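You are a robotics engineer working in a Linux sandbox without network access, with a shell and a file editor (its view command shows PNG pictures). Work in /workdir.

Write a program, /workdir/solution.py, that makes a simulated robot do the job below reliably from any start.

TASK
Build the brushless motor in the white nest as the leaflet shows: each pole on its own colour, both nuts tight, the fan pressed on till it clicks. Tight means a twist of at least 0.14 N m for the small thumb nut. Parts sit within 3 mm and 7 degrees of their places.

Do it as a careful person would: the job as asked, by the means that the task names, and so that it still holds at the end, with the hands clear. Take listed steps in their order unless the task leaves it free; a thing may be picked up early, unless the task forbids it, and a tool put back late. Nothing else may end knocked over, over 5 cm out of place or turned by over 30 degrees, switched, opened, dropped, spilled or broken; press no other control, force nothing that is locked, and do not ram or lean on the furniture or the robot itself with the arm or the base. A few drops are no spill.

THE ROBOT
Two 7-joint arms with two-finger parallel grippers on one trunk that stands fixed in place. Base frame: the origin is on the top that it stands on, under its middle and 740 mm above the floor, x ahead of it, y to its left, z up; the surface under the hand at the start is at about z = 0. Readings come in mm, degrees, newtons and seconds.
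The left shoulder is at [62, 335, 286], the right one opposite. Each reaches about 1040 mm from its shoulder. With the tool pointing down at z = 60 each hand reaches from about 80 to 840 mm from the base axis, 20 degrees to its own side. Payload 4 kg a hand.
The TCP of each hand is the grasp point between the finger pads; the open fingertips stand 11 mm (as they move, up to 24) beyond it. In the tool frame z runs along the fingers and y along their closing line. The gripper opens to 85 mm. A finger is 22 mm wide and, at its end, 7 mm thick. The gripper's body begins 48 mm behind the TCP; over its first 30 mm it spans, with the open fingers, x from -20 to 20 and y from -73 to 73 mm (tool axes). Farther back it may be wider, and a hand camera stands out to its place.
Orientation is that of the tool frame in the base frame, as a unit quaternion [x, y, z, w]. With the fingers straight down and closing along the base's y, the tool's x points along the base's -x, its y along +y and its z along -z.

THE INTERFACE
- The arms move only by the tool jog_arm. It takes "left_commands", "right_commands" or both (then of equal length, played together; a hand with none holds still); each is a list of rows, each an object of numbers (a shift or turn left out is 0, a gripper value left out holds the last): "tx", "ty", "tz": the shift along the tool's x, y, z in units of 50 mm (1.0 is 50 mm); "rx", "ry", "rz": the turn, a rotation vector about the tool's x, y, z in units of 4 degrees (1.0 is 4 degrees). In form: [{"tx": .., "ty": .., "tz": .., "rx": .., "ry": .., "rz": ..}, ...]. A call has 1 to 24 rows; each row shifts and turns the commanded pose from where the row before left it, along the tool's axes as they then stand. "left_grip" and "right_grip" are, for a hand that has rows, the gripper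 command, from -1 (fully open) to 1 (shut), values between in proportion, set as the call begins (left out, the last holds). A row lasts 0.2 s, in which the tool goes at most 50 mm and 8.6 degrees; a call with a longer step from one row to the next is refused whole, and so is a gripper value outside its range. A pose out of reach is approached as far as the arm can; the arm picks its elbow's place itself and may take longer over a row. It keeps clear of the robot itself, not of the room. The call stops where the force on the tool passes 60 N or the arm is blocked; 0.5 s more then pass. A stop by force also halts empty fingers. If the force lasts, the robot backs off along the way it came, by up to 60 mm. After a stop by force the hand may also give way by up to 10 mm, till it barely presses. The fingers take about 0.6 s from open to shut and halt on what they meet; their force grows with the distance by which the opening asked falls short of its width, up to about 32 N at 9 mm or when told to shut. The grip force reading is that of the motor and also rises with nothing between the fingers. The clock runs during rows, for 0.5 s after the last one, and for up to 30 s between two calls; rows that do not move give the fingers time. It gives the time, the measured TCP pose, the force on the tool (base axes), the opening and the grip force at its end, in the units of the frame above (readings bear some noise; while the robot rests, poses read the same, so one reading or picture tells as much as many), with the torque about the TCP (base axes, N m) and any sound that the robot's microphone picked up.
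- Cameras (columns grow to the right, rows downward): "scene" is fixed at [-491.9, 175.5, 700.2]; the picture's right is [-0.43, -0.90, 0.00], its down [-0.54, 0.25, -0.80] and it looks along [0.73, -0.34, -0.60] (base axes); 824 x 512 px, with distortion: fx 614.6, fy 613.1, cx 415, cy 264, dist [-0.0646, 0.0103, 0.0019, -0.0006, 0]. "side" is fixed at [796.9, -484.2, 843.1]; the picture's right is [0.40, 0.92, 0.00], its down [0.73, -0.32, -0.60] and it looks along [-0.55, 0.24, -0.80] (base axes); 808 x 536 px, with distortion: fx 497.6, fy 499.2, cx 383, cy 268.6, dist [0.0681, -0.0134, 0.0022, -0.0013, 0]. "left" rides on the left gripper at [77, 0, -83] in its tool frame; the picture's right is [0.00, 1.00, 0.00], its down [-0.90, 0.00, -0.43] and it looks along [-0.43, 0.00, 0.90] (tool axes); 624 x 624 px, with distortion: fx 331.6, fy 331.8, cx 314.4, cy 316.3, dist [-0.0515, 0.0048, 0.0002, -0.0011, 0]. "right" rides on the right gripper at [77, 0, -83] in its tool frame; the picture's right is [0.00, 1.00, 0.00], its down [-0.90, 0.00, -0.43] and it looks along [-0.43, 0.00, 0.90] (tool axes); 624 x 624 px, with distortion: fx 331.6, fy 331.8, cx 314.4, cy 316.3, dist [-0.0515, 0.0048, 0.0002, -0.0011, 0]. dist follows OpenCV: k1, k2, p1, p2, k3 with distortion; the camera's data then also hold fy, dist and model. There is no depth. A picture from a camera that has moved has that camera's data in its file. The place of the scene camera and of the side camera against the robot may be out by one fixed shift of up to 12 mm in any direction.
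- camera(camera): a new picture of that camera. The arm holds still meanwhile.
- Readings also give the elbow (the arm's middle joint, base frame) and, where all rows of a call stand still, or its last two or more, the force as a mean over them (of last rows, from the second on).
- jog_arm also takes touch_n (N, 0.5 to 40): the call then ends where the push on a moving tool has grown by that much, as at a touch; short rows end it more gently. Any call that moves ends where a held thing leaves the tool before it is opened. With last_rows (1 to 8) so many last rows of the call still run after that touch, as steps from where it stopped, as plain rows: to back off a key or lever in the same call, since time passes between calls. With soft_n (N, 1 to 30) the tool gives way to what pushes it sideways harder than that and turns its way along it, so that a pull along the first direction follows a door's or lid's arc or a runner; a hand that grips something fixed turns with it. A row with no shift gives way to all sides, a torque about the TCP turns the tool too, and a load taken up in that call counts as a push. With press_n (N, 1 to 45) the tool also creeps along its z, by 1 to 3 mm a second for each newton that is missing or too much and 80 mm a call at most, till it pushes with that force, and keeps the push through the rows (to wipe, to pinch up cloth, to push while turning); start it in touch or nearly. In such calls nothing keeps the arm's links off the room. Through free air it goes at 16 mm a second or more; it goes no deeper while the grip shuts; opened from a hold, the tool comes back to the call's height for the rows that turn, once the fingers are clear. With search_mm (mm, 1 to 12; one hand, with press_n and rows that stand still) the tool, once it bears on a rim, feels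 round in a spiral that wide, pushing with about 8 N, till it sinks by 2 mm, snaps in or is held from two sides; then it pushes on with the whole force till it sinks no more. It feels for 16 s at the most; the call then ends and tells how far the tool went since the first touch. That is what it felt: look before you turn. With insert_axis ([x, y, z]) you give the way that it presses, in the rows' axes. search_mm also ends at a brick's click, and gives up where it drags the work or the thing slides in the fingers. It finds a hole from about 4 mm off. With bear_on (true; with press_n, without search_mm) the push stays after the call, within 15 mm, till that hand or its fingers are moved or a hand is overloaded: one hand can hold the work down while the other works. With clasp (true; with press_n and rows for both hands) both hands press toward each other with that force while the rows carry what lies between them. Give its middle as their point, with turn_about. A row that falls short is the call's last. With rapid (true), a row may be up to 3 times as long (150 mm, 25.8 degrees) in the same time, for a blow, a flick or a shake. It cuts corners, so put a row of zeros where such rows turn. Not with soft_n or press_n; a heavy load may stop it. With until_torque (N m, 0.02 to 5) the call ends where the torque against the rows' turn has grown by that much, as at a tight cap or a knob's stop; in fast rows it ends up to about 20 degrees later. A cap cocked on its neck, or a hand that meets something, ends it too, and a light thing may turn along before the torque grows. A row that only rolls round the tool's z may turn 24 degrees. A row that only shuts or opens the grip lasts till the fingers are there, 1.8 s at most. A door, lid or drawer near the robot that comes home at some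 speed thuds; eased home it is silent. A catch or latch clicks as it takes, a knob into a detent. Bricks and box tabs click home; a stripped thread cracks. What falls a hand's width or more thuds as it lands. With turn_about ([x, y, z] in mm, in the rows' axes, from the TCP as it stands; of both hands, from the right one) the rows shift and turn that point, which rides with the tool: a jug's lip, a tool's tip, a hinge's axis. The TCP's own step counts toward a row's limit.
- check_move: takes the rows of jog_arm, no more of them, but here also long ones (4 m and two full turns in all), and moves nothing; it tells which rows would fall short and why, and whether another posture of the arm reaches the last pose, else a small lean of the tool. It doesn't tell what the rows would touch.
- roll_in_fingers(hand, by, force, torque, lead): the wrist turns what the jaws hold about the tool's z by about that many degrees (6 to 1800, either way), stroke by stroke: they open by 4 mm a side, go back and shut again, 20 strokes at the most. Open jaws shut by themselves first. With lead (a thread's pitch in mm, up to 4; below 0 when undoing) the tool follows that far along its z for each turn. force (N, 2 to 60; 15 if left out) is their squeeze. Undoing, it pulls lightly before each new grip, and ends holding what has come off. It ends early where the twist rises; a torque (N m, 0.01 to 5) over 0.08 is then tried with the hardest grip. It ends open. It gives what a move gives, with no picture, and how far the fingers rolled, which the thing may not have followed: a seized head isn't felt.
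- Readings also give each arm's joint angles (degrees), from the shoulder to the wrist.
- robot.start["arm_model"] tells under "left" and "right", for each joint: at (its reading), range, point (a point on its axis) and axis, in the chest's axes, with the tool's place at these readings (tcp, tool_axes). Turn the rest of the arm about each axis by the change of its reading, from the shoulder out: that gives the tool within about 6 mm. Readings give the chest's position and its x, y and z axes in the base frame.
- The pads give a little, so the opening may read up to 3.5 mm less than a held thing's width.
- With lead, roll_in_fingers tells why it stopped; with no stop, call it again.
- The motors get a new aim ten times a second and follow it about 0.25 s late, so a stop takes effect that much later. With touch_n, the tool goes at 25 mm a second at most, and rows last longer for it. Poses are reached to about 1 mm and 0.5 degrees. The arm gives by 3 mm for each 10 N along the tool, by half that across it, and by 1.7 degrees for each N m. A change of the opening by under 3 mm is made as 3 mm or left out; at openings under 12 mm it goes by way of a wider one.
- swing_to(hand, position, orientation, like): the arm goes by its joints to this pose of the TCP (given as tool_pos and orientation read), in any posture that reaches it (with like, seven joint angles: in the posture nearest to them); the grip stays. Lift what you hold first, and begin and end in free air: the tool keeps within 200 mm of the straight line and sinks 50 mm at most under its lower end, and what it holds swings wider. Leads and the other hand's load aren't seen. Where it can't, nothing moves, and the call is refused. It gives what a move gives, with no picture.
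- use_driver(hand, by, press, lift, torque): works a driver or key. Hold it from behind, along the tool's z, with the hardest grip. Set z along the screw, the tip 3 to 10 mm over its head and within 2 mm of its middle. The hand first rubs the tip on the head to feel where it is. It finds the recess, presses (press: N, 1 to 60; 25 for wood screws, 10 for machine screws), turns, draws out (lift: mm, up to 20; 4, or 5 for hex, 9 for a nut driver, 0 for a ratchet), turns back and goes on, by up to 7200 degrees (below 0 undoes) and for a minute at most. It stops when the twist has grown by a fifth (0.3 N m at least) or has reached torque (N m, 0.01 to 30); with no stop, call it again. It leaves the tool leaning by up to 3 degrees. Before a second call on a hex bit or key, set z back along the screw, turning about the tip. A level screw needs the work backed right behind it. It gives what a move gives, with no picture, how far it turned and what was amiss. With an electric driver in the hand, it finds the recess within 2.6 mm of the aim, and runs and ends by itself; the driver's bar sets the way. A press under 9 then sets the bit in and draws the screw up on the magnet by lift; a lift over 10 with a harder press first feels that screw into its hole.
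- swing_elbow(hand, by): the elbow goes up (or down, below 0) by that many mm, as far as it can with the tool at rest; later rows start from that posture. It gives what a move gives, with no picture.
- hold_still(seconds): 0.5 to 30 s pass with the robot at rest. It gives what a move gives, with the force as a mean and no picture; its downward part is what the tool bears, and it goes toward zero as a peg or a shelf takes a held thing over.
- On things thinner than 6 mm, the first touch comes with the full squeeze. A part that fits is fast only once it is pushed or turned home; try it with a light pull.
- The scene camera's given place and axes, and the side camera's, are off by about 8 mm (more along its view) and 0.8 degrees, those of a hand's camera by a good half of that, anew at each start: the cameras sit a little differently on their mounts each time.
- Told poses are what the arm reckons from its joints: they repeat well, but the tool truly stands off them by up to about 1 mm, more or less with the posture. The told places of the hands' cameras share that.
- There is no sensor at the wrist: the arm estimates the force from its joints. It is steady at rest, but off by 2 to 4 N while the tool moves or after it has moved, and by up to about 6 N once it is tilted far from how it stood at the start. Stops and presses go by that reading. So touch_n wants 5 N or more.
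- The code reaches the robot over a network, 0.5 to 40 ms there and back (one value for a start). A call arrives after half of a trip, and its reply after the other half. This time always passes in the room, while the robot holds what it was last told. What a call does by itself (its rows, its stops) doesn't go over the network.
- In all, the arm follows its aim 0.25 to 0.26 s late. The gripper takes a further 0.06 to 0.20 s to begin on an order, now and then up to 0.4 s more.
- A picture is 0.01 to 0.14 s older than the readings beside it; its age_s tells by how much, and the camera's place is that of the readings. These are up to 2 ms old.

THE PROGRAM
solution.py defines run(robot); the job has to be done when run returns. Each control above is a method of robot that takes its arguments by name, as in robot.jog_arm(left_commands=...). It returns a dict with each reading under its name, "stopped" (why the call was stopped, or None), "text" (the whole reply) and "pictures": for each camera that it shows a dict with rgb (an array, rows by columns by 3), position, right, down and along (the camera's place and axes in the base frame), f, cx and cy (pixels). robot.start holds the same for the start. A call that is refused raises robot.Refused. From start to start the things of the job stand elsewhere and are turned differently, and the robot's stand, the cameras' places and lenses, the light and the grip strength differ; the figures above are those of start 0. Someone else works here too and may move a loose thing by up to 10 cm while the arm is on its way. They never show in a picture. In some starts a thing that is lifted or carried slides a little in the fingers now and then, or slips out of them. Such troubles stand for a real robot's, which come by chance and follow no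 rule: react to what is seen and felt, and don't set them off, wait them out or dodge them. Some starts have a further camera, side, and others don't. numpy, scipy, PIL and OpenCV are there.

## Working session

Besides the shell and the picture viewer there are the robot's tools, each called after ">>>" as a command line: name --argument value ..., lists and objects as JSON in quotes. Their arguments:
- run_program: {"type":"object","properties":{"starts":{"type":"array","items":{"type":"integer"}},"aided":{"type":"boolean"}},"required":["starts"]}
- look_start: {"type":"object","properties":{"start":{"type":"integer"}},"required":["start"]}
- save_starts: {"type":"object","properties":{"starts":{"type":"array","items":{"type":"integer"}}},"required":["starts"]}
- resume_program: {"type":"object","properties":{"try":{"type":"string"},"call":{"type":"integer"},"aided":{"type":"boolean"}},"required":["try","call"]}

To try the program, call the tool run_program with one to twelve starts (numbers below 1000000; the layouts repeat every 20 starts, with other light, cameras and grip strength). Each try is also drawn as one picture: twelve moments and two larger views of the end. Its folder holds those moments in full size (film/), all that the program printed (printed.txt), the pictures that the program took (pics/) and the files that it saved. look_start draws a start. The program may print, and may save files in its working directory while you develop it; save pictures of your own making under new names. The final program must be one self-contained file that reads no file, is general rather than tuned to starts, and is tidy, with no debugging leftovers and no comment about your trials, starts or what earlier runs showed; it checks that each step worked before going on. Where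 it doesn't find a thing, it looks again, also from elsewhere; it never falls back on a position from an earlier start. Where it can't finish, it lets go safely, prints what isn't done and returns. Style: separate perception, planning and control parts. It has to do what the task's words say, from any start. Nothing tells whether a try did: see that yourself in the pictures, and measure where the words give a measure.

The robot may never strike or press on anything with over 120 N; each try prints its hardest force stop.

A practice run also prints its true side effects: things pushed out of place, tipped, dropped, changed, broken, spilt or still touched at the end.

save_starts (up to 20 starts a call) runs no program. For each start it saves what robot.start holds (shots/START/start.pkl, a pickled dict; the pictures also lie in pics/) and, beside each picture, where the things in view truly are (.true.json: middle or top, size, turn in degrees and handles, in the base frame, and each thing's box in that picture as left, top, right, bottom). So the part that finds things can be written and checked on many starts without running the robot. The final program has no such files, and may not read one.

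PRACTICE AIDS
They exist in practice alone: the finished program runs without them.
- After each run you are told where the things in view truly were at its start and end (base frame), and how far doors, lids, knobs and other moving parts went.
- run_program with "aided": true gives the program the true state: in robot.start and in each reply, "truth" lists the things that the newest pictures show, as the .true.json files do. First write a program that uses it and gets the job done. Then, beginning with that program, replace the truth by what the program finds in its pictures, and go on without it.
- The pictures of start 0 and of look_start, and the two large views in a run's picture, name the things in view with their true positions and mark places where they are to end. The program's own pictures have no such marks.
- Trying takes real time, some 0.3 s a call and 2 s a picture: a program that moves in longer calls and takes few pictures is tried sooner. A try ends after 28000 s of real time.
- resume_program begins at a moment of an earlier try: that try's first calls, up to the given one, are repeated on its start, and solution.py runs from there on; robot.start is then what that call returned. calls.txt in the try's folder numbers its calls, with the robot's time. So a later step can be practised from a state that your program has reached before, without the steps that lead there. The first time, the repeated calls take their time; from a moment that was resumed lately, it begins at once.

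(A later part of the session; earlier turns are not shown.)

```bash
cd /workdir; cat src/f_job.py
```

```text
# ======================================================================================
# The job
# ======================================================================================

POST_HEIGHT = 340.0
# Where a hand looks over the bench from: distance and bearing from its shoulder, and its turn.
POSTS = ((200, 80, 60), (260, 0, 60), (200, 0, 90), (420, -40, 0), (260, 20, -90), (200, -60, -60), (200, -120, -90))
# Where it looks at the empty nest from: shift to the side, height and turn.
NEST_POSTS = ((0, 230, 0), (0, 130, -75), (45, 130, 0), (0, 90, 0), (-45, 130, 0), (0, 130, 75))
# The shifts to try, in this order, where a part catches on the way into its seat.
SHIFTS = [np.zeros(3)] + [radius * heading(angle + 45 * ring) for ring, radius in enumerate((0.9, 1.3, 2.0))
                          for angle in (0, 180, 90, 270)]
FASTENED = (BEARING, NUT, FAN)      # these are pressed or screwed on, and never taken off again
NUT_TORQUE, NUT_LEAD = 0.2, 0.8
PRESS_FORCE = 50.0
MOST_TRIES = 6                      # in a row that bring the motor no further


class Job:
    def __init__(self, robot):
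        self.robot = robot
        self.hands = [Hand(robot, side) for side in ("left", "right")]
        self.busy = self.hands[0]
        self.scene = Scene([hand.arm.shoulder for hand in self.hands])
        self.steps = []
        self.done = set()           # the seats whose parts sit as they should
        self.surveys = 0

    def build(self):
        """Works through the leaflet; after any trouble it looks again and goes on from there."""
        tries = most_done = 0
        while tries < MOST_TRIES:
            try:
                self.get_free()
                self.get_ready()
                for seats in self.steps:
                    self.fill(seats)
                break
            except (Trouble, self.robot.Refused) as trouble:
                print("Trouble:", trouble)
                tries = 1 if len(self.done) > most_done else tries + 1
                most_done = max(most_done, len(self.done))
        self.stand_clear()
        left = [seat.kind.name for seats in self.steps for seat in seats if seat not in self.done]
        print("The motor is built." if self.steps and not left else "Not done: " + (", ".join(left) or "everything"))

    def fill(self, seats):
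        """Does one step of the leaflet, and checks it part by part."""
        while waiting := [seat for seat in seats if seat not in self.done]:
            seat = next((seat for seat in waiting if seat in self.scene.seated), None)
            if seat is None:
                plan = self.fetch([seat for seat in waiting if not seat.late] or waiting)
                seat, nest = plan.seat, self.put_in(plan.hand, plan.seat, plan.pose)
            else:
                nest = self.come_over(self.busy, seat)
            if seat.kind is NUT:
                self.tighten(self.busy, nest @ seat.pose)
            elif seat.kind in FASTENED:
                self.press_home(self.busy, seat, nest)
            self.done.add(seat)
            self.check(self.busy, seats, nest)

    # ---- Looking over the bench ----

    def post(self, hand, radius, azimuth, turn=0.0):
        azimuth, turn = azimuth * hand.arm.sign, turn * hand.arm.sign
        return pointing_down(hand.arm.shoulder + radius * heading(azimuth), azimuth + 180 + turn, 10).at_height(POST_HEIGHT)

    def nest_post(self, hand, aside, height, turn):
        yaw = bearing_of(self.scene.nest.p - hand.arm.shoulder) + 180
        return pointing_down(self.scene.nest.p + height * UP + aside * heading(yaw + 90), yaw + turn)

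    def park(self, hand):
        hand.travel(self.scene, self.post(hand, 280, 100))

    def use(self, hand):
        """Only one hand is over the bench at a time."""
        if self.busy is not hand:
            self.park(self.busy)
        self.busy = hand

    def look_from(self, hand, poses):
        self.use(hand)
        hand.set_opening(0)
        views = []
        for pose in poses:
            with contextlib.suppress(NoWay):
                hand.travel(self.scene, pose)
                views.append(hand.look())
        return views

    def in_turn(self):
        return sorted(self.hands, key=lambda hand: hand is not self.busy)

    def survey(self):
        """Pictures of the whole bench, each time from slightly different places."""
        shift = (0, 12, -12, 6, -6)[self.surveys % 5]
        self.surveys += 1
        views = []
        for hand in self.in_turn():
            poses = [self.post(hand, radius, azimuth + shift, turn) for radius, azimuth, turn in POSTS]
            if hand.nest is not None:
                poses.append(self.nest_post(hand, 0, 200, -60 * hand.arm.sign))
            views += self.look_from(hand, poses[::-1] if hand is self.busy and hand.nest else poses)
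        return views

    def calibrate(self, hand, views):
        """Finds how the hand's camera truly sits, and with it the nest; gives the new pictures."""
        near = self.look_from(hand, [self.nest_post(hand, *post) for post in NEST_POSTS])
        views = near + [view for view in views if view.mount is hand.mount and view.shows(self.scene.nest @ circle(40, NEST_TOP))]
        hand.mount.true = hand.mount.told
        fit = fit_pose(NEST.model, self.scene.nest, views, reaches=(20, 14, 10, 8, 8, 8, 5), mount_freedom=(9, 9, 9, 0.5, 0.5, 0.5))
        if len(near) < 4 or fit.score < 0.6:
            raise Trouble("the pictures of the nest do not agree")
        hand.nest = self.scene.nest = fit.pose
        return near

    def get_ready(self):
        """Finds out where everything is."""
        scene = self.scene
        if scene.bare is None:
            for hand in self.hands:
                hand.move(hand.aim.at_height(max(POST_HEIGHT, hand.aim.p[2])))
            self.use(self.hands[1])
        astray = self.examine(self.busy) if self.steps else []
        views = self.survey()
        if scene.bare is None:
            scene.find_nest_and_leaflet(views)
            if scene.nest is None or scene.leaflet is None:
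                raise Trouble("the nest or the leaflet was not found")
            for hand in self.in_turn():
                views += self.calibrate(hand, views)[:1]
            scene.find_nest_and_leaflet(views, keep_nest=True)
        if scene.find_parts(views, astray) and self.surveys == 1:
            scene.find_parts(views + self.survey(), astray)
        if not self.steps:
            flanges = [thing for thing in scene.loose if thing.kind is FRONT_FLANGE]
            if not flanges:
                raise Trouble("the front flange was not found")
            self.steps = leaflet_steps(pocket_colours(flanges[0], views))

    # ---- Taking a part and setting it down ----

    def fetch(self, seats):
        """Takes the part for one of these seats, by way of free places where need be; gives the plan for it."""
        for _ in range(10):
            plan = plan_carry(self.scene, self.hands, self.busy, seats)
            if plan is None:
                raise Trouble(f"no {seats[0].kind.name} was found that a hand can take")
            try:
                if not self.approach(plan.hand, plan.thing, plan.grip):
                    continue
                self.take(plan.hand, plan.thing, plan.grip)
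            except NoWay:
                continue
            if plan.seat is not None:
                return plan
            self.set_down(plan.hand, plan.pose)
        raise Trouble(f"the {seats[0].kind.name} would not come into a good grip")

    def approach(self, hand, thing, grip):
        """Goes near a thing and looks at it; tells whether it lies as the plan took it to."""
        self.use(hand)
        hand.set_opening(grip.opening)
        hand.travel(self.scene, grip.approach(thing))
        view = hand.look()
        fit = fit_thing(thing, [view], self.scene.in_front(thing, view), (12, 8, 5, 3, 2), doubt=1.1)
        if fit.score < 0.45 or fit.length < 30:
            raise Trouble(f"the {thing.kind.name} is not where it was")
        before, thing.pose = thing.pose, true_to_tabs(thing.kind, fit.pose, view)
        return norm(thing.pose.p - before.p) < 5 and norm(rotvec(thing.pose.R @ before.R.T)) < 8

    def take(self, hand, thing, grip):
        hand.move(grip.approach(thing))
        try:
            hand.reach_down(grip.tool(thing))
        except NoWay:
            hand.move(grip.approach(thing))
            raise
        if not hand.close_on(grip.pinch.width):
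            raise Trouble(f"the fingers did not close on the {thing.kind.name}")
        hand.load = grip.held(thing, hand.pose)
        self.scene.loose.remove(thing)
        self.measure_load(hand, hand.look(), lifted=False)
        hand.move(hand.aim.raised(35 if thing.kind is ROTOR else 14))

    def measure_load(self, hand, view, lifted):
        """Finds how the part sits in the fingers: closing shifts it sideways, and later it may sink or turn."""
        load, tool = hand.load, view.tool
        axes = upright((0, 0, 0), tool.yaw).R
        freedom = (0.15, 0.1, 3, 0, 0, 2) if lifted else (2, 0.5, 0.1, 0, 0, 2)
        fit = fit_pose(load.kind.model, tool @ load.pose, [view], freedom, (8, 6, 4, 2.5, 2), axes=axes)
        if fit.score > 0.4:
            load.pose = tool.inv @ true_to_tabs(load.kind, fit.pose, view)

    def set_down(self, hand, pose):
        """Sets the held part down on the mat."""
        hand.travel(self.scene, hover_pose(self.scene, hand.load, pose))
        self.measure_load(hand, hand.look(), lifted=True)
        hand.home_in((pose @ hand.load.pose.inv).raised(5))
        if not hand.feel_down(12, step=1.0):
            raise Trouble(f"the {hand.load.kind.name} did not touch the mat")
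        self.scene.loose.append(Thing(hand.load.kind, landing(hand.load.kind, pose)))
        depth = fingertip(0) - (hand.load.points[:, 2].min() - 8)
        hand.release(12)
        hand.move(hand.aim @ Pose((0, 0, -depth)), 15)

    # ---- Fitting a part ----

    def put_in(self, hand, seat, pose):
        """Puts the held part into its seat; gives the nest's pose as the hand finds it from there."""
        scene = self.scene
        hand.travel(scene, hover_pose(scene, hand.load, pose))
        view = hand.look()
        self.measure_load(hand, view, lifted=True)
        nest = scene.nest_in([view], hand.nest, Thing(seat.kind, view.tool @ hand.load.pose))
        pose = nest @ scene.nest.inv @ pose
        for either in self.hands:
            either.sounds = ""
        self.lower(hand, seat, pose @ hand.load.pose.inv, nest)
        scene.seated[seat] = Thing(seat.kind, pose)
        if seat.kind is not NUT:
            hand.release(6)
        return nest

    def lower(self, hand, seat, tool, nest):
        """Lowers the held part to a tool pose, feeling about where it catches on the way."""
        height, play, rest = seat.entry + 3, seat.play, hand.force[2]
        if any(map(seat.adjoins, self.scene.seated)):
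            # The gap is wider further out. The fingertips land on the neighbours, and the pole slides on by itself.
            hand.home_in(tool.shifted(3 * nest.R @ seat.pose.R[:, 0]).raised(height))
            hand.feel_down(height - 17)
            height, play = hand.pose.p[2] - tool.p[2], 13
        for shift in SHIFTS:
            hand.home_in(tool.shifted(shift).raised(height))
            hand.feel_down(height + 3)
            started = seat.kind is BEARING and hand.push_to(tool.shifted(shift), 14, rest) > 1
            height = hand.pose.p[2] - tool.p[2]
            if started or height < play:
                return
            hand.move(hand.pose.raised(2))
            height += 1
        raise Trouble(f"the {seat.kind.name} does not go into its seat")

    def come_over(self, hand, seat):
        """Goes above a part that is in its seat but not yet fast; gives the nest's pose as found from there."""
        above = self.nest_post(hand, 0, seat.pose.p[2] + seat.entry + seat.kind.height + 40, 0)
        hand.travel(self.scene, above.shifted(self.scene.nest.R @ seat.pose.p * (1, 1, 0)))
        return self.scene.nest_in([hand.look()], hand.nest)

    def tighten(self, hand, place):
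        """Runs a nut down its stud till the twist is reached twice in a row."""
        if hand.load is not None:
            hand.roll(by=270, lead=NUT_LEAD, torque=NUT_TORQUE)
        tight = 0
        for _ in range(10):
            hand.set_opening(30)
            hand.reach_down(pointing_down(place @ (0, 0, fingertip(20) + 3), hand.pose.yaw))
            tight = tight + 1 if "torque" in hand.roll(by=540, lead=NUT_LEAD, torque=NUT_TORQUE) else 0
            if tight == 2:
                return
            if hand.opening < 10:
                break
        raise Trouble("the nut does not get tight")

    def press_home(self, hand, seat, nest):
        """Presses the bearing down with a fingertip on each side of the shaft, or the fan by its hub."""
        kind, opening = seat.kind, 10 if seat.kind is BEARING else 0
        tool = Pose(nest @ seat.pose @ (0, 0, kind.height + fingertip(opening)), hand.aim.R)
        hand.move(hand.pose.at_height(tool.p[2] + seat.entry + 5), 15)
        hand.set_opening(opening)
        hand.home_in(tool.raised(seat.entry + 2))
        rest = hand.force[2]
        hand.feel_down(seat.entry + 5)
        hand.push_to(tool, PRESS_FORCE, rest)
        if abs(hand.pose.p[2] - tool.p[2]) > 2.5:
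            raise Trouble(f"the {kind.name} did not go home")
        if kind is FAN and not any(either.sounds for either in self.hands):
            raise Trouble("the fan did not click")

    # ---- Checking the motor ----

    def check(self, hand, seats, nest):
        """Takes the fingers up off the motor and makes sure that the parts of this step sit right."""
        top = max(thing.points[:, 2].max() for thing in self.scene.built)
        hand.move(hand.pose.at_height(max(hand.pose.p[2] + 5, top + fingertip(0) + 12)), 15)
        view, done = hand.look(), set(self.done)
        if not all(shows_in_place(seat.kind, nest @ seat.pose, view) for seat in done.intersection(seats)):
            self.examine(hand, seats)
            if not done <= self.done:
                raise Trouble(f"a {next(iter(done - self.done)).kind.name} is not in its seat")

    def examine(self, hand, seats=None):
        """Inspects the step in hand and sets leaning poles upright; gives the parts that are astray even so."""
        seats = seats or next((seats for seats in self.steps if not self.done.issuperset(seats)), self.steps[-1])
        nest, astray = self.inspect(hand, seats)
        leaning = [seat for seat, thing in astray.items() if thing.kind in POLES.values() and thing.bottom < 50]
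        for seat in leaning:
            self.straighten(hand, seat, nest)
        return list((self.inspect(hand, seats)[1] if leaning else astray).values())

    def inspect(self, hand, seats):
        """Looks at the motor from three sides, at one step and at what shows below it.

        Gives the nest's pose, and for each seat on which a part sits askew that part.
        """
        scene = self.scene
        top = max(seat.pose.p[2] + seat.entry + seat.kind.height for seat in [*scene.seated, *seats])
        views = self.look_from(hand, [self.nest_post(hand, 0, top + 32, turn) for turn in (0, -75, 75)])
        if len(views) < 2:
            raise Trouble("the motor could not be looked at")
        nest, astray = scene.nest_in(views, hand.nest), {}
        for seats in self.steps[self.steps.index(seats)::-1]:
            found = {seat: find_over(seat.kind, nest @ seat.pose, seat.entry, views) for seat in seats}
            for seat, pose in found.items():
                if thing := self.judge(seat, nest @ seat.pose, pose):
                    astray[seat] = thing
            if any(found.values()) and seats[0].kind is not ROTOR:
                break
        return nest, astray

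    def judge(self, seat, place, pose):
        """Notes whether a seat is filled, from the pose at which its part was seen; gives a part that is astray."""
        kind = seat.kind
        home = pose is not None and displacement(kind, pose, place) < 2.8
        started = pose is not None and kind in FASTENED and norm(pose.p[:2] - place.p[:2]) < 2.5
        if not home:
            self.done.discard(seat)
        elif kind not in FASTENED:
            self.done.add(seat)
        if home or started:
            self.scene.seated[seat] = Thing(kind, place)
            return None
        self.scene.seated.pop(seat, None)
        top = kind.height * UP
        return pose and Thing(kind, upright(pose @ top - top, pose.yaw))

    def straighten(self, hand, seat, nest):
        """Closes the fingers across the circle of the poles, as far as its width, to push one back into it."""
        tool = nest @ pointing_down((0, 0, 68 + fingertip(52)), seat.pose.yaw + 90)
        turn = wrap(tool.yaw - self.nest_post(hand, 0, 0, 0).yaw, 180)
        tool = Pose(tool.p, self.nest_post(hand, 0, 0, turn).R)
        hand.set_opening(72)
        hand.travel(self.scene, tool.raised(50))
        hand.reach_down(tool)
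        hand.set_opening(51.5)
        hand.set_opening(66)
        hand.move(tool.raised(50), 15)

    # ---- Getting out of trouble ----

    def get_free(self):
        """Takes the working hand up and empties it, so that the bench can be looked over."""
        hand = self.busy
        hand.jog([{}, {}])
        if hand.load is None:
            hand.set_opening(max(hand.opening + 4, min(hand.width + 6, hand.opening + 18)))
        lowest = hand.pose.p[2] - fingertip(0) - (0 if hand.load is None else hand.load.kind.height)
        hand.move(hand.pose.raised(max(135 - lowest, 0)), 15)
        if hand.load is not None:
            pose = plan_aside(self.scene, hand)
            if pose is None:
                raise Trouble(f"there is no free place for the {hand.load.kind.name}")
            self.set_down(hand, pose)

    def stand_clear(self):
        with contextlib.suppress(Trouble, self.robot.Refused):
            self.get_free()
            self.park(self.busy)


def run(robot):
    Job(robot).build()
```

```bash
cd /workdir; cat src/a_base.py src/d_plan.py
```

```text
"""Builds the brushless motor in the white nest, step by step as the leaflet shows.

The file has five parts: geometry, perception, planning, control and the job itself.
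Lengths are in mm and angles in degrees; places are in the robot's base frame.
"""
import contextlib
import copy
import functools
import heapq
import itertools

import cv2
import numpy as np
from scipy import ndimage
from scipy.spatial.transform import Rotation

# ======================================================================================
# Geometry: poses and simple shapes
# ======================================================================================

UP = np.array([0.0, 0.0, 1.0])


def vec(*values):
    return np.array(values, float)


def norm(v):
    return np.linalg.norm(v, axis=-1)


def wrap(angle, period=360.0):
    return (angle + period / 2) % period - period / 2


def bearing_of(v):
    return float(np.degrees(np.arctan2(v[1], v[0])))


def heading(angle):
    return vec(np.cos(np.radians(angle)), np.sin(np.radians(angle)), 0)


def rot(x=0.0, y=0.0, z=0.0):
    """The matrix of a rotation vector."""
    return cv2.Rodrigues(np.radians(vec(x, y, z)))[0]


def rotvec(matrix):
    return Rotation.from_matrix(matrix).as_rotvec(degrees=True)


def squared_up(matrix):
    """The rotation nearest to a matrix of rounded numbers."""
    u, _, vt = np.linalg.svd(matrix)
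    return u @ vt


class Pose:
    """A place and an orientation; `a @ b` chains poses, `a @ points` moves points."""

    def __init__(self, p=(0, 0, 0), R=None):
        self.p = np.array(p, float)
        self.R = np.eye(3) if R is None else R

    def __matmul__(self, other):
        if isinstance(other, Pose):
            return Pose(self @ other.p, self.R @ other.R)
        return np.asarray(other, float) @ self.R.T + self.p

    @property
    def inv(self):
        return Pose(-self.R.T @ self.p, self.R.T)

    @property
    def yaw(self):
        return bearing_of(self.R[:, 1]) - 90

    @property
    def tilt(self):
        return float(np.degrees(np.arccos(np.clip(self.R[2, 2], -1, 1))))

    def shifted(self, v):
        return Pose(self.p + v, self.R)

    def raised(self, dz):
        return self.shifted(dz * UP)

    def at_height(self, z):
        return self.raised(z - self.p[2])

    def turned(self, R, about):
        return Pose(about + R @ (self.p - about), R @ self.R)


def upright(p, yaw=0.0):
    return Pose(p, rot(z=yaw))


def pointing_down(p, yaw, pitch=0.0):
    """A tool pose. The hand camera looks towards `yaw`; a positive pitch lifts the camera."""
    return Pose(p, rot(z=yaw) @ rot(y=pitch) @ np.diag([-1.0, 1.0, -1.0]))


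def circle(r, z, x=0.0, n=48):
    a = np.arange(n) * 2 * np.pi / n
    return np.c_[x + r * np.cos(a), r * np.sin(a), np.full(n, float(z))]


def cylinder(r, z0, z1, x=0.0, n=48):
    return np.r_[circle(r, z0, x, n), circle(r, z1, x, n)]


def prism(outline, z0, z1):
    return np.array([(x, y, z) for z in (z0, z1) for x, y in outline], float)


def box(x0, x1, y0, y1, z0, z1):
    return prism(list(itertools.product((x0, x1), (y0, y1))), z0, z1)


def loft(*sections, step=8.0):
    """Points on the skin of a body whose sections are rectangles (z, x0, x1, y0, y1)."""
    points = []
    for first, last in itertools.pairwise(sections):
        for z, x0, x1, y0, y1 in np.linspace(first, last, int(abs(last[0] - first[0]) / step) + 2):
            xs, ys = (np.linspace(a, b, int((b - a) / step) + 2) for a, b in ((x0, x1), (y0, y1)))
            points += [(x, y, z) for x in xs for y in ys if x in (x0, x1) or y in (y0, y1) or z == sections[0][0]]
    return np.array(points)


class Block:
    """A box with rounded upright edges; with neither length nor width it is a cylinder.

    `paint` tells the colours that it shows, where they can be relied on.
    """

    def __init__(self, radius, z0, z1, x=0.0, half=(0, 0), pose=Pose(), paint=0):
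        self.radius, self.z0, self.z1, self.half, self.paint = radius, z0, z1, vec(*half), paint
        self.pose = pose @ Pose((x, 0, 0))

    def at(self, pose):
        return Block(self.radius, self.z0, self.z1, 0.0, self.half, pose @ self.pose, self.paint)

    def distance(self, points):
        q = (points - self.pose.p) @ self.pose.R
        beside = np.abs(q[..., :2]) - self.half
        beside = norm(np.maximum(beside, 0)) + np.minimum(beside.max(-1), 0) - self.radius
        above = np.maximum(self.z0 - q[..., 2], q[..., 2] - self.z1)
        return np.hypot(np.maximum(beside, 0), np.maximum(above, 0)) + np.minimum(np.maximum(beside, above), 0)

    @property
    def points(self):
        ring = circle(1.0, 0, n=16) @ rot(z=11.25).T
        ring = self.radius * ring[:, :2] + np.sign(ring[:, :2]) * self.half
        return self.pose @ np.array([(x, y, z) for z in np.linspace(self.z0, self.z1, 4) for x, y in ring])


def distance_to(blocks, points):
    return np.min([block.distance(points) for block in blocks], 0)


# ======================================================================================
# Planning: postures, clear ways, grips and free places
# ======================================================================================

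class Kinematics:
    """One arm's joints, from the model that the robot tells at the start."""

    def __init__(self, start, side):
        model = start["arm_model"][side]
        chest = Pose(start["chest position"], squared_up(np.array(start["chest axes"]).T))
        self.sign = 1 if side == "left" else -1
        self.at = np.array(model["at"])
        self.limits = np.array(model["range"]) + vec(4, 4, 4, 10, 4, 4, 8)[:, None] * (1, -1)
        self.limits[3, 1] += 6
        self.points = chest @ model["point"]
        self.axes = np.array(model["axis"]) @ chest.R.T
        self.axes /= norm(self.axes)[:, None]
        self.tool = chest @ Pose(model["tcp"], squared_up(np.array(model["tool_axes"]).T))
        self.shoulder = vec(*self.points[0, :2], self.points[1, 2])
        self.lengths = norm(np.diff([*self.points[1::2], self.tool.p], axis=0))
        self.refused = []           # postures to which the robot found no way

    def forward(self, joints):
        """The tool pose, and a point on each joint's axis with that axis."""
        link, points, axes = Pose(), [], []
        for point, axis, turn in zip(self.points, self.axes, joints - self.at):
            points.append(link @ point)
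            axes.append(link.R @ axis)
            link = link @ Pose().turned(rot(*(axis * turn)), point)
        return link @ self.tool, np.array(points), np.array(axes)

    def posture(self, tool):
        """Joint angles with the elbow on top and off all limits, or None where there are none."""
        upper, fore, hand = self.lengths
        wrist = tool.p - hand * tool.R[:, 2] - self.shoulder
        span = norm(wrist)
        if not upper - fore < span < upper + fore:
            return None
        lift = np.arccos((upper ** 2 + span ** 2 - fore ** 2) / (2 * upper * span))
        bend = np.arccos((span ** 2 - upper ** 2 - fore ** 2) / (2 * upper * fore))
        joints = np.degrees(vec(-self.sign * np.arctan2(wrist[1], wrist[0]), np.arccos(wrist[2] / span) - lift,
                                0, bend, 0, 0, 0))
        straight, _, axes = self.forward(joints)
        lean = np.cross(straight.R[:, 2], tool.R[:, 2])
        joints[4] = wrap(np.degrees(np.arctan2(lean @ np.cross(axes[4], axes[5]), lean @ axes[5])), 180)
        straight, _, axes = self.forward(joints)
        joints[5] = np.degrees(np.arctan2(lean @ axes[5], straight.R[:, 2] @ tool.R[:, 2]))
        bent, _, axes = self.forward(joints)
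        joints[6] = rotvec(tool.R @ bent.R.T) @ axes[6]
        return self.posture_near(tool, joints, vec(1, 1, 0.05, 1, 1, 1, 1))

    def posture_near(self, tool, joints, mobility=np.ones(7)):
        """The posture for a pose that the arm comes to from the given one."""
        for _ in range(15):
            now, points, axes = self.forward(joints)
            error = np.r_[tool.p - now.p, 300 * np.radians(rotvec(tool.R @ now.R.T))]
            if norm(error) < 1:
                joints = wrap(joints)
                return joints if np.all((self.limits[:, 0] < joints) & (joints < self.limits[:, 1])) else None
            slope = np.r_[np.cross(axes, now.p - points).T, 300 * axes.T] * mobility
            change = mobility * np.degrees(slope.T @ np.linalg.solve(slope @ slope.T + 25 * np.eye(6), error))
            joints = joints + change * min(1, 25 / np.abs(change).max())
        return None

    def strain(self, joints):
        """A cost for postures near the limits, where the arm moves less truly."""
        beyond = np.maximum(vec(joints[3] - 132, 35 - joints[3], abs(joints[5]) - 100, abs(joints[6]) - 150), 0)
        return beyond @ (1, 0.3, 0.6, 0.3) + 60 * sum(np.abs(joints - other).max() < 20 for other in self.refused)


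HAND_BODY = np.concatenate([
    loft((-48, -20, 20, -30, 30), (-70, -32, 32, -42, 42), (-100, -38, 38, -42, 42), step=10),
    loft((-83, 58, 98, -16, 16), (-116, 38, 98, -16, 16), step=10),
    loft((-135, 30, 80, -48, 48), (-172, 30, 80, -48, 48), step=12),
    *(circle(46, z, n=20) for z in range(-110, -300, -15))])
ARM_RADIUS = 52.0


@functools.cache
def hand_shape(opening):
    """Points on the fingers and on the rest of the hand, in the tool frame."""
    tip, half = fingertip(opening), opening / 2
    pad = loft((tip, -6, 6, half, half + 7), (tip - 1.5, -9.6, 9.6, half, half + 7),
               (tip - 5, -11, 11, half, half + 7), (tip - 38, -11, 11, half, half + 7), step=6)
    bone = loft((tip - 6, -7.5, 7.5, half + 7, half + 13.5), (tip - 38, -7.5, 7.5, half + 7, half + 13.5))
    wide = 68 + opening / 11
    links = loft((tip - 39, -16, 16, half + 2, half + 33), (tip - 52, -20, 20, half, half + 40),
                 (-62, -20, 20, 10, wide), (-90, -20, 20, 10, wide - 8))
    finger = np.r_[pad, bone]
    return np.r_[finger, finger * (1, -1, 1)], np.r_[links, links * (1, -1, 1), HAND_BODY]


class Sweeper:
    """Tells how near an arm, its hand and the load in it come to the obstacles."""

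    def __init__(self, arm, obstacles, opening, load=np.zeros((0, 3))):
        self.arm, self.obstacles = arm, obstacles
        self.shape = np.concatenate([*hand_shape(round(opening)), load])
        self.centres = np.array([b.pose @ (0, 0, (b.z0 + b.z1) / 2) for b in obstacles])
        self.sizes = np.array([np.hypot(norm(b.half) + b.radius, (b.z1 - b.z0) / 2) for b in obstacles])

    def gap(self, points, radius=0.0):
        """The least distance of balls round these points from the obstacles, up to 60 mm."""
        outside = np.maximum(np.maximum(points.min(0) - self.centres, self.centres - points.max(0)), 0)
        near = np.nonzero(norm(outside) - self.sizes - radius < 60)[0]
        return min([60.0, *(self.obstacles[k].distance(points).min() - radius for k in near)])

    def at_pose(self, tool):
        return self.gap(tool @ self.shape)

    def at_posture(self, joints):
        tool, points, _ = self.arm.forward(joints)
        links = np.r_[np.linspace(points[2], points[3], 5), np.linspace(points[3], points[5], 9)]
        hand = tool @ self.shape
        return min(self.gap(hand), self.gap(links, ARM_RADIUS), hand[:, 2].min())

    def along_line(self, start, end):
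        count = int(norm(end.p - start.p) / 12) + 2
        return min(self.at_pose(Pose(p, start.R)) for p in np.linspace(start.p, end.p, count))

    def swing_is_clear(self, start, end):
        """Whether a move by the joints keeps its distance, as far as its ends let it."""
        margin = np.clip(min(self.at_posture(start), self.at_posture(end)) - 4, 6, 24)
        count = int(np.max(np.abs(end - start) * (1, 1, 1, 0.7, 0.4, 0.5, 0.2)) / 2.5) + 2
        shares = sorted(np.linspace(0, 1, count), key=lambda share: abs(share - 0.5))
        return all(self.at_posture(start + share * (end - start)) >= margin for share in shares)


def swing_time(start, end):
    return 1.5 + np.abs(end - start).max() / 20


def split_swing(arm, start, goal, end):
    """Cuts a swing into legs so nearly straight that the robot takes them by the joints alone."""
    for count in itertools.count(1):
        postures = np.linspace(start, end, 2 * count + 1)
        poses = [arm.forward(joints)[0] for joints in postures]
        places = np.array([pose.p for pose in poses])
        bulges = places[1::2] - (places[:-2:2] + places[2::2]) / 2
        if norm(bulges).max() < 120 and bulges[:, 2].min() > -25:
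            return [*zip(poses[2:-1:2], postures[2:-1:2]), (goal, end)]


def plan_way(sweeper, here, joints, goal):
    """The quickest clear way to a pose, as legs (pose, posture); straight legs have no posture."""
    arm = sweeper.arm
    last = arm.posture(goal)
    if last is None or sweeper.at_pose(goal) < 1.5:
        return None

    def stops_over(pose, solve):
        margin = min(sweeper.at_pose(pose) - 1, 6)
        for away in (UP, -pose.R[:, 2])[:1 + (pose.tilt < 165)]:
            for length in (30, 60, 100, 150, 220):
                stop = pose.shifted(length * away)
                posture = solve(stop)
                if posture is None or sweeper.along_line(pose, stop) < margin:
                    break
                yield stop, posture, 1 + length / 100

    starts = [(here, joints, 0.0), *stops_over(here, lambda pose: arm.posture_near(pose, joints))]
    ends = [(goal, last, 0.0), *stops_over(goal, arm.posture)]
    vias = []
    for pose, radius, z in itertools.product((here, goal), (170, 260, 400), (260, 380)):
        via = pointing_down(arm.shoulder + radius * heading(bearing_of(pose.p - arm.shoulder)), pose.yaw).at_height(z)
        if z >= min(here.p[2], goal.p[2]):
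            vias.append((via, arm.posture(via), None))
    for posture, lift in itertools.product((joints, last), (12, 25, 45)):
        lifted = posture - vec(0, lift, 0, 0, 0, 0, 0)
        vias.append((arm.forward(lifted)[0], lifted, None))
    vias = [via for via in vias if via[1] is not None and sweeper.at_posture(via[1]) > 24]
    stops = starts + vias + ends
    queue = [(stop[2], (k,)) for k, stop in enumerate(starts)]
    heapq.heapify(queue)
    reached = set()
    while queue:
        time, way = heapq.heappop(queue)
        posture = stops[way[-1]][1]
        if way[-1] in reached or (len(way) > 1 and not sweeper.swing_is_clear(stops[way[-2]][1], posture)):
            continue
        reached.add(way[-1])
        if way[-1] >= len(starts) + len(vias):
            legs = [(stops[way[0]][0], None)] * (way[0] > 0) + [stops[k][:2] for k in way[1:]]
            return legs + [(goal, None)] * (legs[-1][0] is not goal)
        for k in range(len(starts), len(stops)):
            heapq.heappush(queue, (time + swing_time(posture, stops[k][1]) + (stops[k][2] or 0), (*way, k)))
    return None


PAD_DEPTH = 6.0             # from a fingertip to the point of the pad that a pinch names
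PITCHES = (0, 10, -10, 20, -20, 30, -30, 40, 50, 60, 70)


class Grip:
    """One way to take a thing: a pinch, the side the camera is on, and the tool's pitch.

    The fingers open by `spare` more than the pinch and keep `lift` above the thing's floor.
    """

    def __init__(self, pinch, side, pitch, spare=16.0, lift=1.0):
        self.pinch, self.side, self.pitch, self.lift = pinch, side, pitch, lift
        self.opening = min(pinch.width + spare, 85)

    def tool(self, thing):
        yaw = bearing_of(thing.pose.R @ self.pinch.axis) + 90 * self.side + self.pinch.skew
        tool = pointing_down(thing.pose @ self.pinch.centre, yaw, self.pitch)
        tool = tool @ Pose((0, 0, PAD_DEPTH - fingertip(self.pinch.width)))
        lowest = (tool @ hand_shape(round(self.pinch.width))[0])[:, 2].min()
        return tool.raised(max(0, thing.bottom + self.lift - lowest))

    def approach(self, thing):
        """The pose from which the hand looks at the thing and then goes straight to it."""
        tool = self.tool(thing)
        return tool @ Pose((0, 0, (tool.inv @ thing.points)[:, 2].min() - fingertip(self.opening) - 35))

    def held(self, thing, tool):
        """The thing in the frame of a tool that has closed on it."""
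        pose = tool.inv @ thing.pose
        centre, axis = pose @ self.pinch.centre, pose.R @ self.pinch.axis
        lean = np.cross(axis * np.sign(axis[1]), (0, 1, 0))
        lean *= np.degrees(np.arcsin(norm(lean))) / max(norm(lean), 1e-9)
        return Thing(thing.kind, pose.turned(rot(*lean), centre).shifted(-centre * (0, 1, 0)))

    def tighter(self, thing):
        """The same grip for a cramped place."""
        if self.pinch.skew:
            return
        yield Grip(self.pinch, self.side, self.pitch, 7)
        if 8 < (thing.pose @ self.pinch.centre)[2] - thing.bottom < 11.6:
            yield Grip(self.pinch, self.side, self.pitch, 7, 5.6)


def grips_on(thing, pinches, pitches):
    """The grips whose fingers close about level."""
    return [Grip(pinch, side, pitch) for pinch in pinches for side in (1, -1) for pitch in pitches
            if abs((thing.pose.R @ pinch.axis)[2]) < 0.62]


def rate_grip(scene, arm, thing, grip):
    """(how awkward it is, the posture for it, the grip as the place allows it); or None."""
    tool, approach = grip.tool(thing), grip.approach(thing)
    postures = list(itertools.takewhile(lambda posture: posture is not None,
                                        map(arm.posture, (tool, approach, tool.raised(30)))))
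    if len(postures) < 3 or np.ptp(postures, axis=0)[6] > 40:
        return None
    obstacles = scene.obstacles(arm, without=[thing])
    for penalty, grip in enumerate((grip, *grip.tighter(thing))):
        tool = grip.tool(thing)
        fingers, body = (tool @ points for points in hand_shape(round(grip.opening)))
        sweeper = Sweeper(arm, obstacles, grip.opening)
        if min(distance_to(thing.blocks, body).min(), body[:, 2].min() - 2) < 3 or sweeper.at_pose(tool) < 1.5:
            continue
        gap = min(sweeper.along_line(tool, approach), sweeper.at_posture(postures[1]),
                  Sweeper(arm, obstacles, grip.pinch.width).along_line(tool, tool.raised(30)))
        if gap >= 1.5:
            sight = sweeper.gap(np.linspace(approach @ CAMERA_PLACE, thing.middle, 25)[:-3])
            unknown = np.mean((fingers[:, 2] < 10) & ~grid_at(scene.bare, fingers))
            return (sum(map(arm.strain, postures[:2])) + abs(grip.pitch) / 5 + 2 * max(0, 10 - gap) + 6 * penalty + abs(grip.pinch.skew) / 2
                    + 0.7 * max(0, 12 - sight) + 40 * unknown), postures[1], grip
    return None


class Seat:
    """Where a part ends, in the nest's frame.

    Coming down, it may first touch `entry` above that, and it must come to within `play` of it.
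    A seat that is `late` is filled after the others of its step.
    """

    def __init__(self, kind, p, entry, play=2.8, yaw=0.0, late=False):
        self.kind, self.pose, self.entry, self.play, self.late = kind, upright(p, yaw), entry, play, late

    def poses(self, nest):
        return [nest @ self.pose @ upright((0, 0, 0), yaw) for yaw in range(0, 360, self.kind.period)]

    def adjoins(self, other):
        """Whether both are the seats of poles, and next to each other."""
        return {self.kind, other.kind} <= set(POLES.values()) and 1 < norm(self.pose.p - other.pose.p) < 25


def leaflet_steps(pockets):
    """The seats of each step of the leaflet, for a front flange with pockets of these colours."""
    poles = [Seat(POLES[pockets[k % 3]], POLE_RADIUS * heading(angle) + 40 * UP, 36, 3.4, angle, late=k % 2 == 0)
             for k, angle in enumerate(range(30, 360, 60))]
    nuts = [Seat(NUT, (x, 0, 98), 7, 5.6) for x in (STUD_X, -STUD_X)]
    return [[Seat(FRONT_FLANGE, (0, 0, NEST_TOP), 6)], poles, [Seat(ROTOR, (0, 0, 14), 62)],
            [Seat(RING, (0, 0, 72), 42)], [Seat(HOUSING, (0, 0, 40), 44)], [Seat(BEARING, (0, 0, 86.5), 27.5, 25.2)],
            [Seat(REAR_FLANGE, (0, 0, 89), 25)], nuts, [Seat(FAN, (0, 0, 104), 10, 5)]]


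def hover_pose(scene, held, pose):
    """The tool pose from which a held part goes straight down to `pose`."""
    points = pose @ held.kind.points
    top = max([0.0, *(block.points[:, 2].max() for block in scene.obstacles()
                      if block.z1 < 150 and block.distance((points * (1, 1, 0) + block.points[-1] * UP)).min() < 25)])
    return (pose @ held.pose.inv).raised(max(top - points[:, 2].min(), 0) + 15)


def put_cost(scene, arm, held, pose, opening):
    """How awkward it is to bring a held part to a pose, with the posture above it; or None."""
    tool, hover = pose @ held.pose.inv, hover_pose(scene, held, pose)
    postures = [arm.posture(tool), arm.posture(hover)]
    if any(posture is None for posture in postures) or abs(postures[0][6] - postures[1][6]) > 40:
        return None
    sweeper = Sweeper(arm, scene.obstacles(arm, without=scene.built if held.kind in (*POLES.values(), BEARING) else ()), opening)
    gap = min(sweeper.along_line(tool, hover), sweeper.at_posture(postures[1]))
    if gap < 0.5:
        return None
    return sum(map(arm.strain, postures)) + 2 * max(0, 6 - gap), postures[1]


class Plan:
    """One carry: a hand takes a thing by a grip and brings it to a pose, in its seat or at a stop on the way."""

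    def __init__(self, cost, hand, thing, grip, pose, seat=None):
        self.cost, self.hand, self.thing, self.grip, self.pose, self.seat = cost, hand, thing, grip, pose, seat


def cheapest(plans):
    return min(plans, key=lambda plan: plan.cost, default=None)


def rated_grips(scene, hand, thing, grips):
    """(cost, posture, grip, the thing as held) for the grips that can be done, cheapest first."""
    rated = []
    for cost, posture, grip in filter(None, (rate_grip(scene, hand.arm, thing, grip) for grip in grips)):
        rated.append((cost + swing_time(hand.joints, posture) / 3, posture, grip, grip.held(thing, grip.tool(thing))))
    return sorted(rated, key=lambda item: item[0])


def plans_to_seat(scene, hand, thing, seat):
    """The ways to bring a part to its seat in one carry."""
    if not thing.stands and thing.kind is not ROTOR:
        return
    ends = {}
    for cost, posture, grip, held in rated_grips(scene, hand, thing, grips_on(thing, thing.kind.holds, (0,) if thing.stands else PITCHES)):
        for pose in seat.poses(scene.nest):
            tool = pose @ held.pose.inv
            key = tuple(np.round(tool.R, 1).ravel())
            if key not in ends:
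                ends[key] = put_cost(scene, hand.arm, held, pose, grip.pinch.width + 6)
            if ends[key] is not None:
                yield Plan(cost + ends[key][0] + swing_time(posture, ends[key][1]) / 1.5, hand, thing, grip, pose, seat)


def free_places(scene, arm, thing, count=8):
    """A few places on the bare mat with room round them, in easy reach and near the thing."""
    room = CELL * ndimage.distance_transform_edt(ndimage.binary_closing(scene.bare))
    places = grid_places()[::10, ::10].reshape(-1, 3)
    room = np.minimum(grid_at(room, places), distance_to(scene.obstacles(arm, without=[thing]), places + 5 * UP))
    room -= norm(thing.points - thing.middle).max()
    reach = norm(places[:, :2] - arm.shoulder[:2])
    costs = (norm(places - thing.middle) + norm(places - scene.nest.p)) / 60 + np.maximum(70 - room, 0) / 4
    costs[(room < 22) | (reach < 290) | (reach > 640)] = np.inf
    for _ in range(count):
        k = costs.argmin()
        if np.isfinite(costs[k]):
            yield places[k], costs[k]
            costs[norm(places - places[k]) < 70] = np.inf


def plans_to_stop(scene, hand, thing, tilt):
    """The ways to set a part down on a free place, in a rough order of their cost.

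    It is let go tilted so far from upright, or else as it lies.
    """
    def stance_in(grip):
        held = grip.held(thing, grip.tool(thing))
        for R in [thing.pose.R] if tilt is None else [rot(*(turn * grip.pinch.axis)) for turn in (tilt, -tilt)]:
            tool = thing.kind.resting(R) @ held.pose.inv
            if tool.R[2, 2] < -0.3 and abs(tool.R[2, 1]) < 0.62 and (tool @ hand_shape(round(grip.opening))[1])[:, 2].min() > 5:
                return thing.kind.resting(R)
        return None

    rated = rated_grips(scene, hand, thing, filter(stance_in, grips_on(thing, thing.kind.pinches, PITCHES)))
    stops = itertools.product([item for item in rated if stance_in(item[2])][:4], free_places(scene, hand.arm, thing))
    for (cost, posture, grip, held), (place, place_cost) in sorted(stops, key=lambda stop: stop[0][0] + stop[1][1]):
        plans, stance = [], stance_in(grip)
        for yaw in range(0, 360, 30):
            pose = upright(place, yaw) @ stance
            end = put_cost(scene.with_moved(thing, None), hand.arm, held, pose, grip.opening)
            if end is not None:
                plans.append(Plan(cost + place_cost + end[0] + swing_time(posture, end[1]) / 1.5, hand, thing, grip, pose))
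        yield from sorted(plans, key=lambda plan: plan.cost)[:5 if thing.kind.period > 30 or stance.tilt > 80 else 1]


def landing(kind, pose):
    """Where a part comes to rest that is let go in this pose: a leaning one falls onto its foot."""
    if not 6 < pose.tilt < 80:
        return pose
    points, lean = pose @ kind.points, np.cross(pose.R[:, 2], UP)
    edge = points[points[:, 2] < points[:, 2].min() + 0.5].mean(0)
    return pose.turned(rot(*(pose.tilt * lean / norm(lean))), edge).at_height(edge[2])


def plan_aside(scene, hand):
    """A pose on a free place at which a hand can set down what it holds, or None."""
    thing = Thing(hand.load.kind, hand.pose @ hand.load.pose)
    stance = min(thing.kind.stances, key=lambda stance: norm(stance.R[2] - thing.pose.R[2]))
    ends = []
    for (place, cost), yaw in itertools.product(free_places(scene, hand.arm, thing), range(0, 360, 30)):
        end = put_cost(scene, hand.arm, hand.load, upright(place, yaw) @ stance, hand.opening + 12)
        if end is not None:
            ends.append((cost + end[0] + swing_time(hand.joints, end[1]), upright(place, yaw) @ stance))
    return min(ends, key=lambda end: end[0])[1] if ends else None


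def plans_by_stops(scene, hands, thing, seat, stops):
    """The first carries of the ways that bring a part to its seat with so many stops."""
    for hand in hands:
        if stops == 0:
            yield from plans_to_seat(scene, hand, thing, seat)
            continue
        tilts = (None,) if stops > 1 or thing.kind is ROTOR else (0,) if thing.pose.tilt < 100 else (45, 65)
        plans = itertools.chain.from_iterable(plans_to_stop(scene, hand, thing, tilt) for tilt in tilts)
        found = 0
        for plan in itertools.islice(plans, 15):
            later = scene.with_moved(thing, landing(thing.kind, plan.pose))
            rest = cheapest(itertools.islice(plans_by_stops(later, hands, later.loose[-1], seat, stops - 1), 3 if stops > 1 else 999))
            if rest is not None:
                plan.cost += rest.cost
                yield plan
                found += 1
                if found == 3:
                    break


def plan_carry(scene, hands, busy, seats):
    """The next carry towards filling one of these seats; a change of hands costs a little."""
    for stops in range(3):
        plans = [plan for seat in seats for thing in scene.loose if thing.kind is seat.kind
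                 for plan in plans_by_stops(scene, hands, thing, seat, stops)]
        if plans:
            return min(plans, key=lambda plan: plan.cost + 8 * (plan.hand is not busy))
    return None
```

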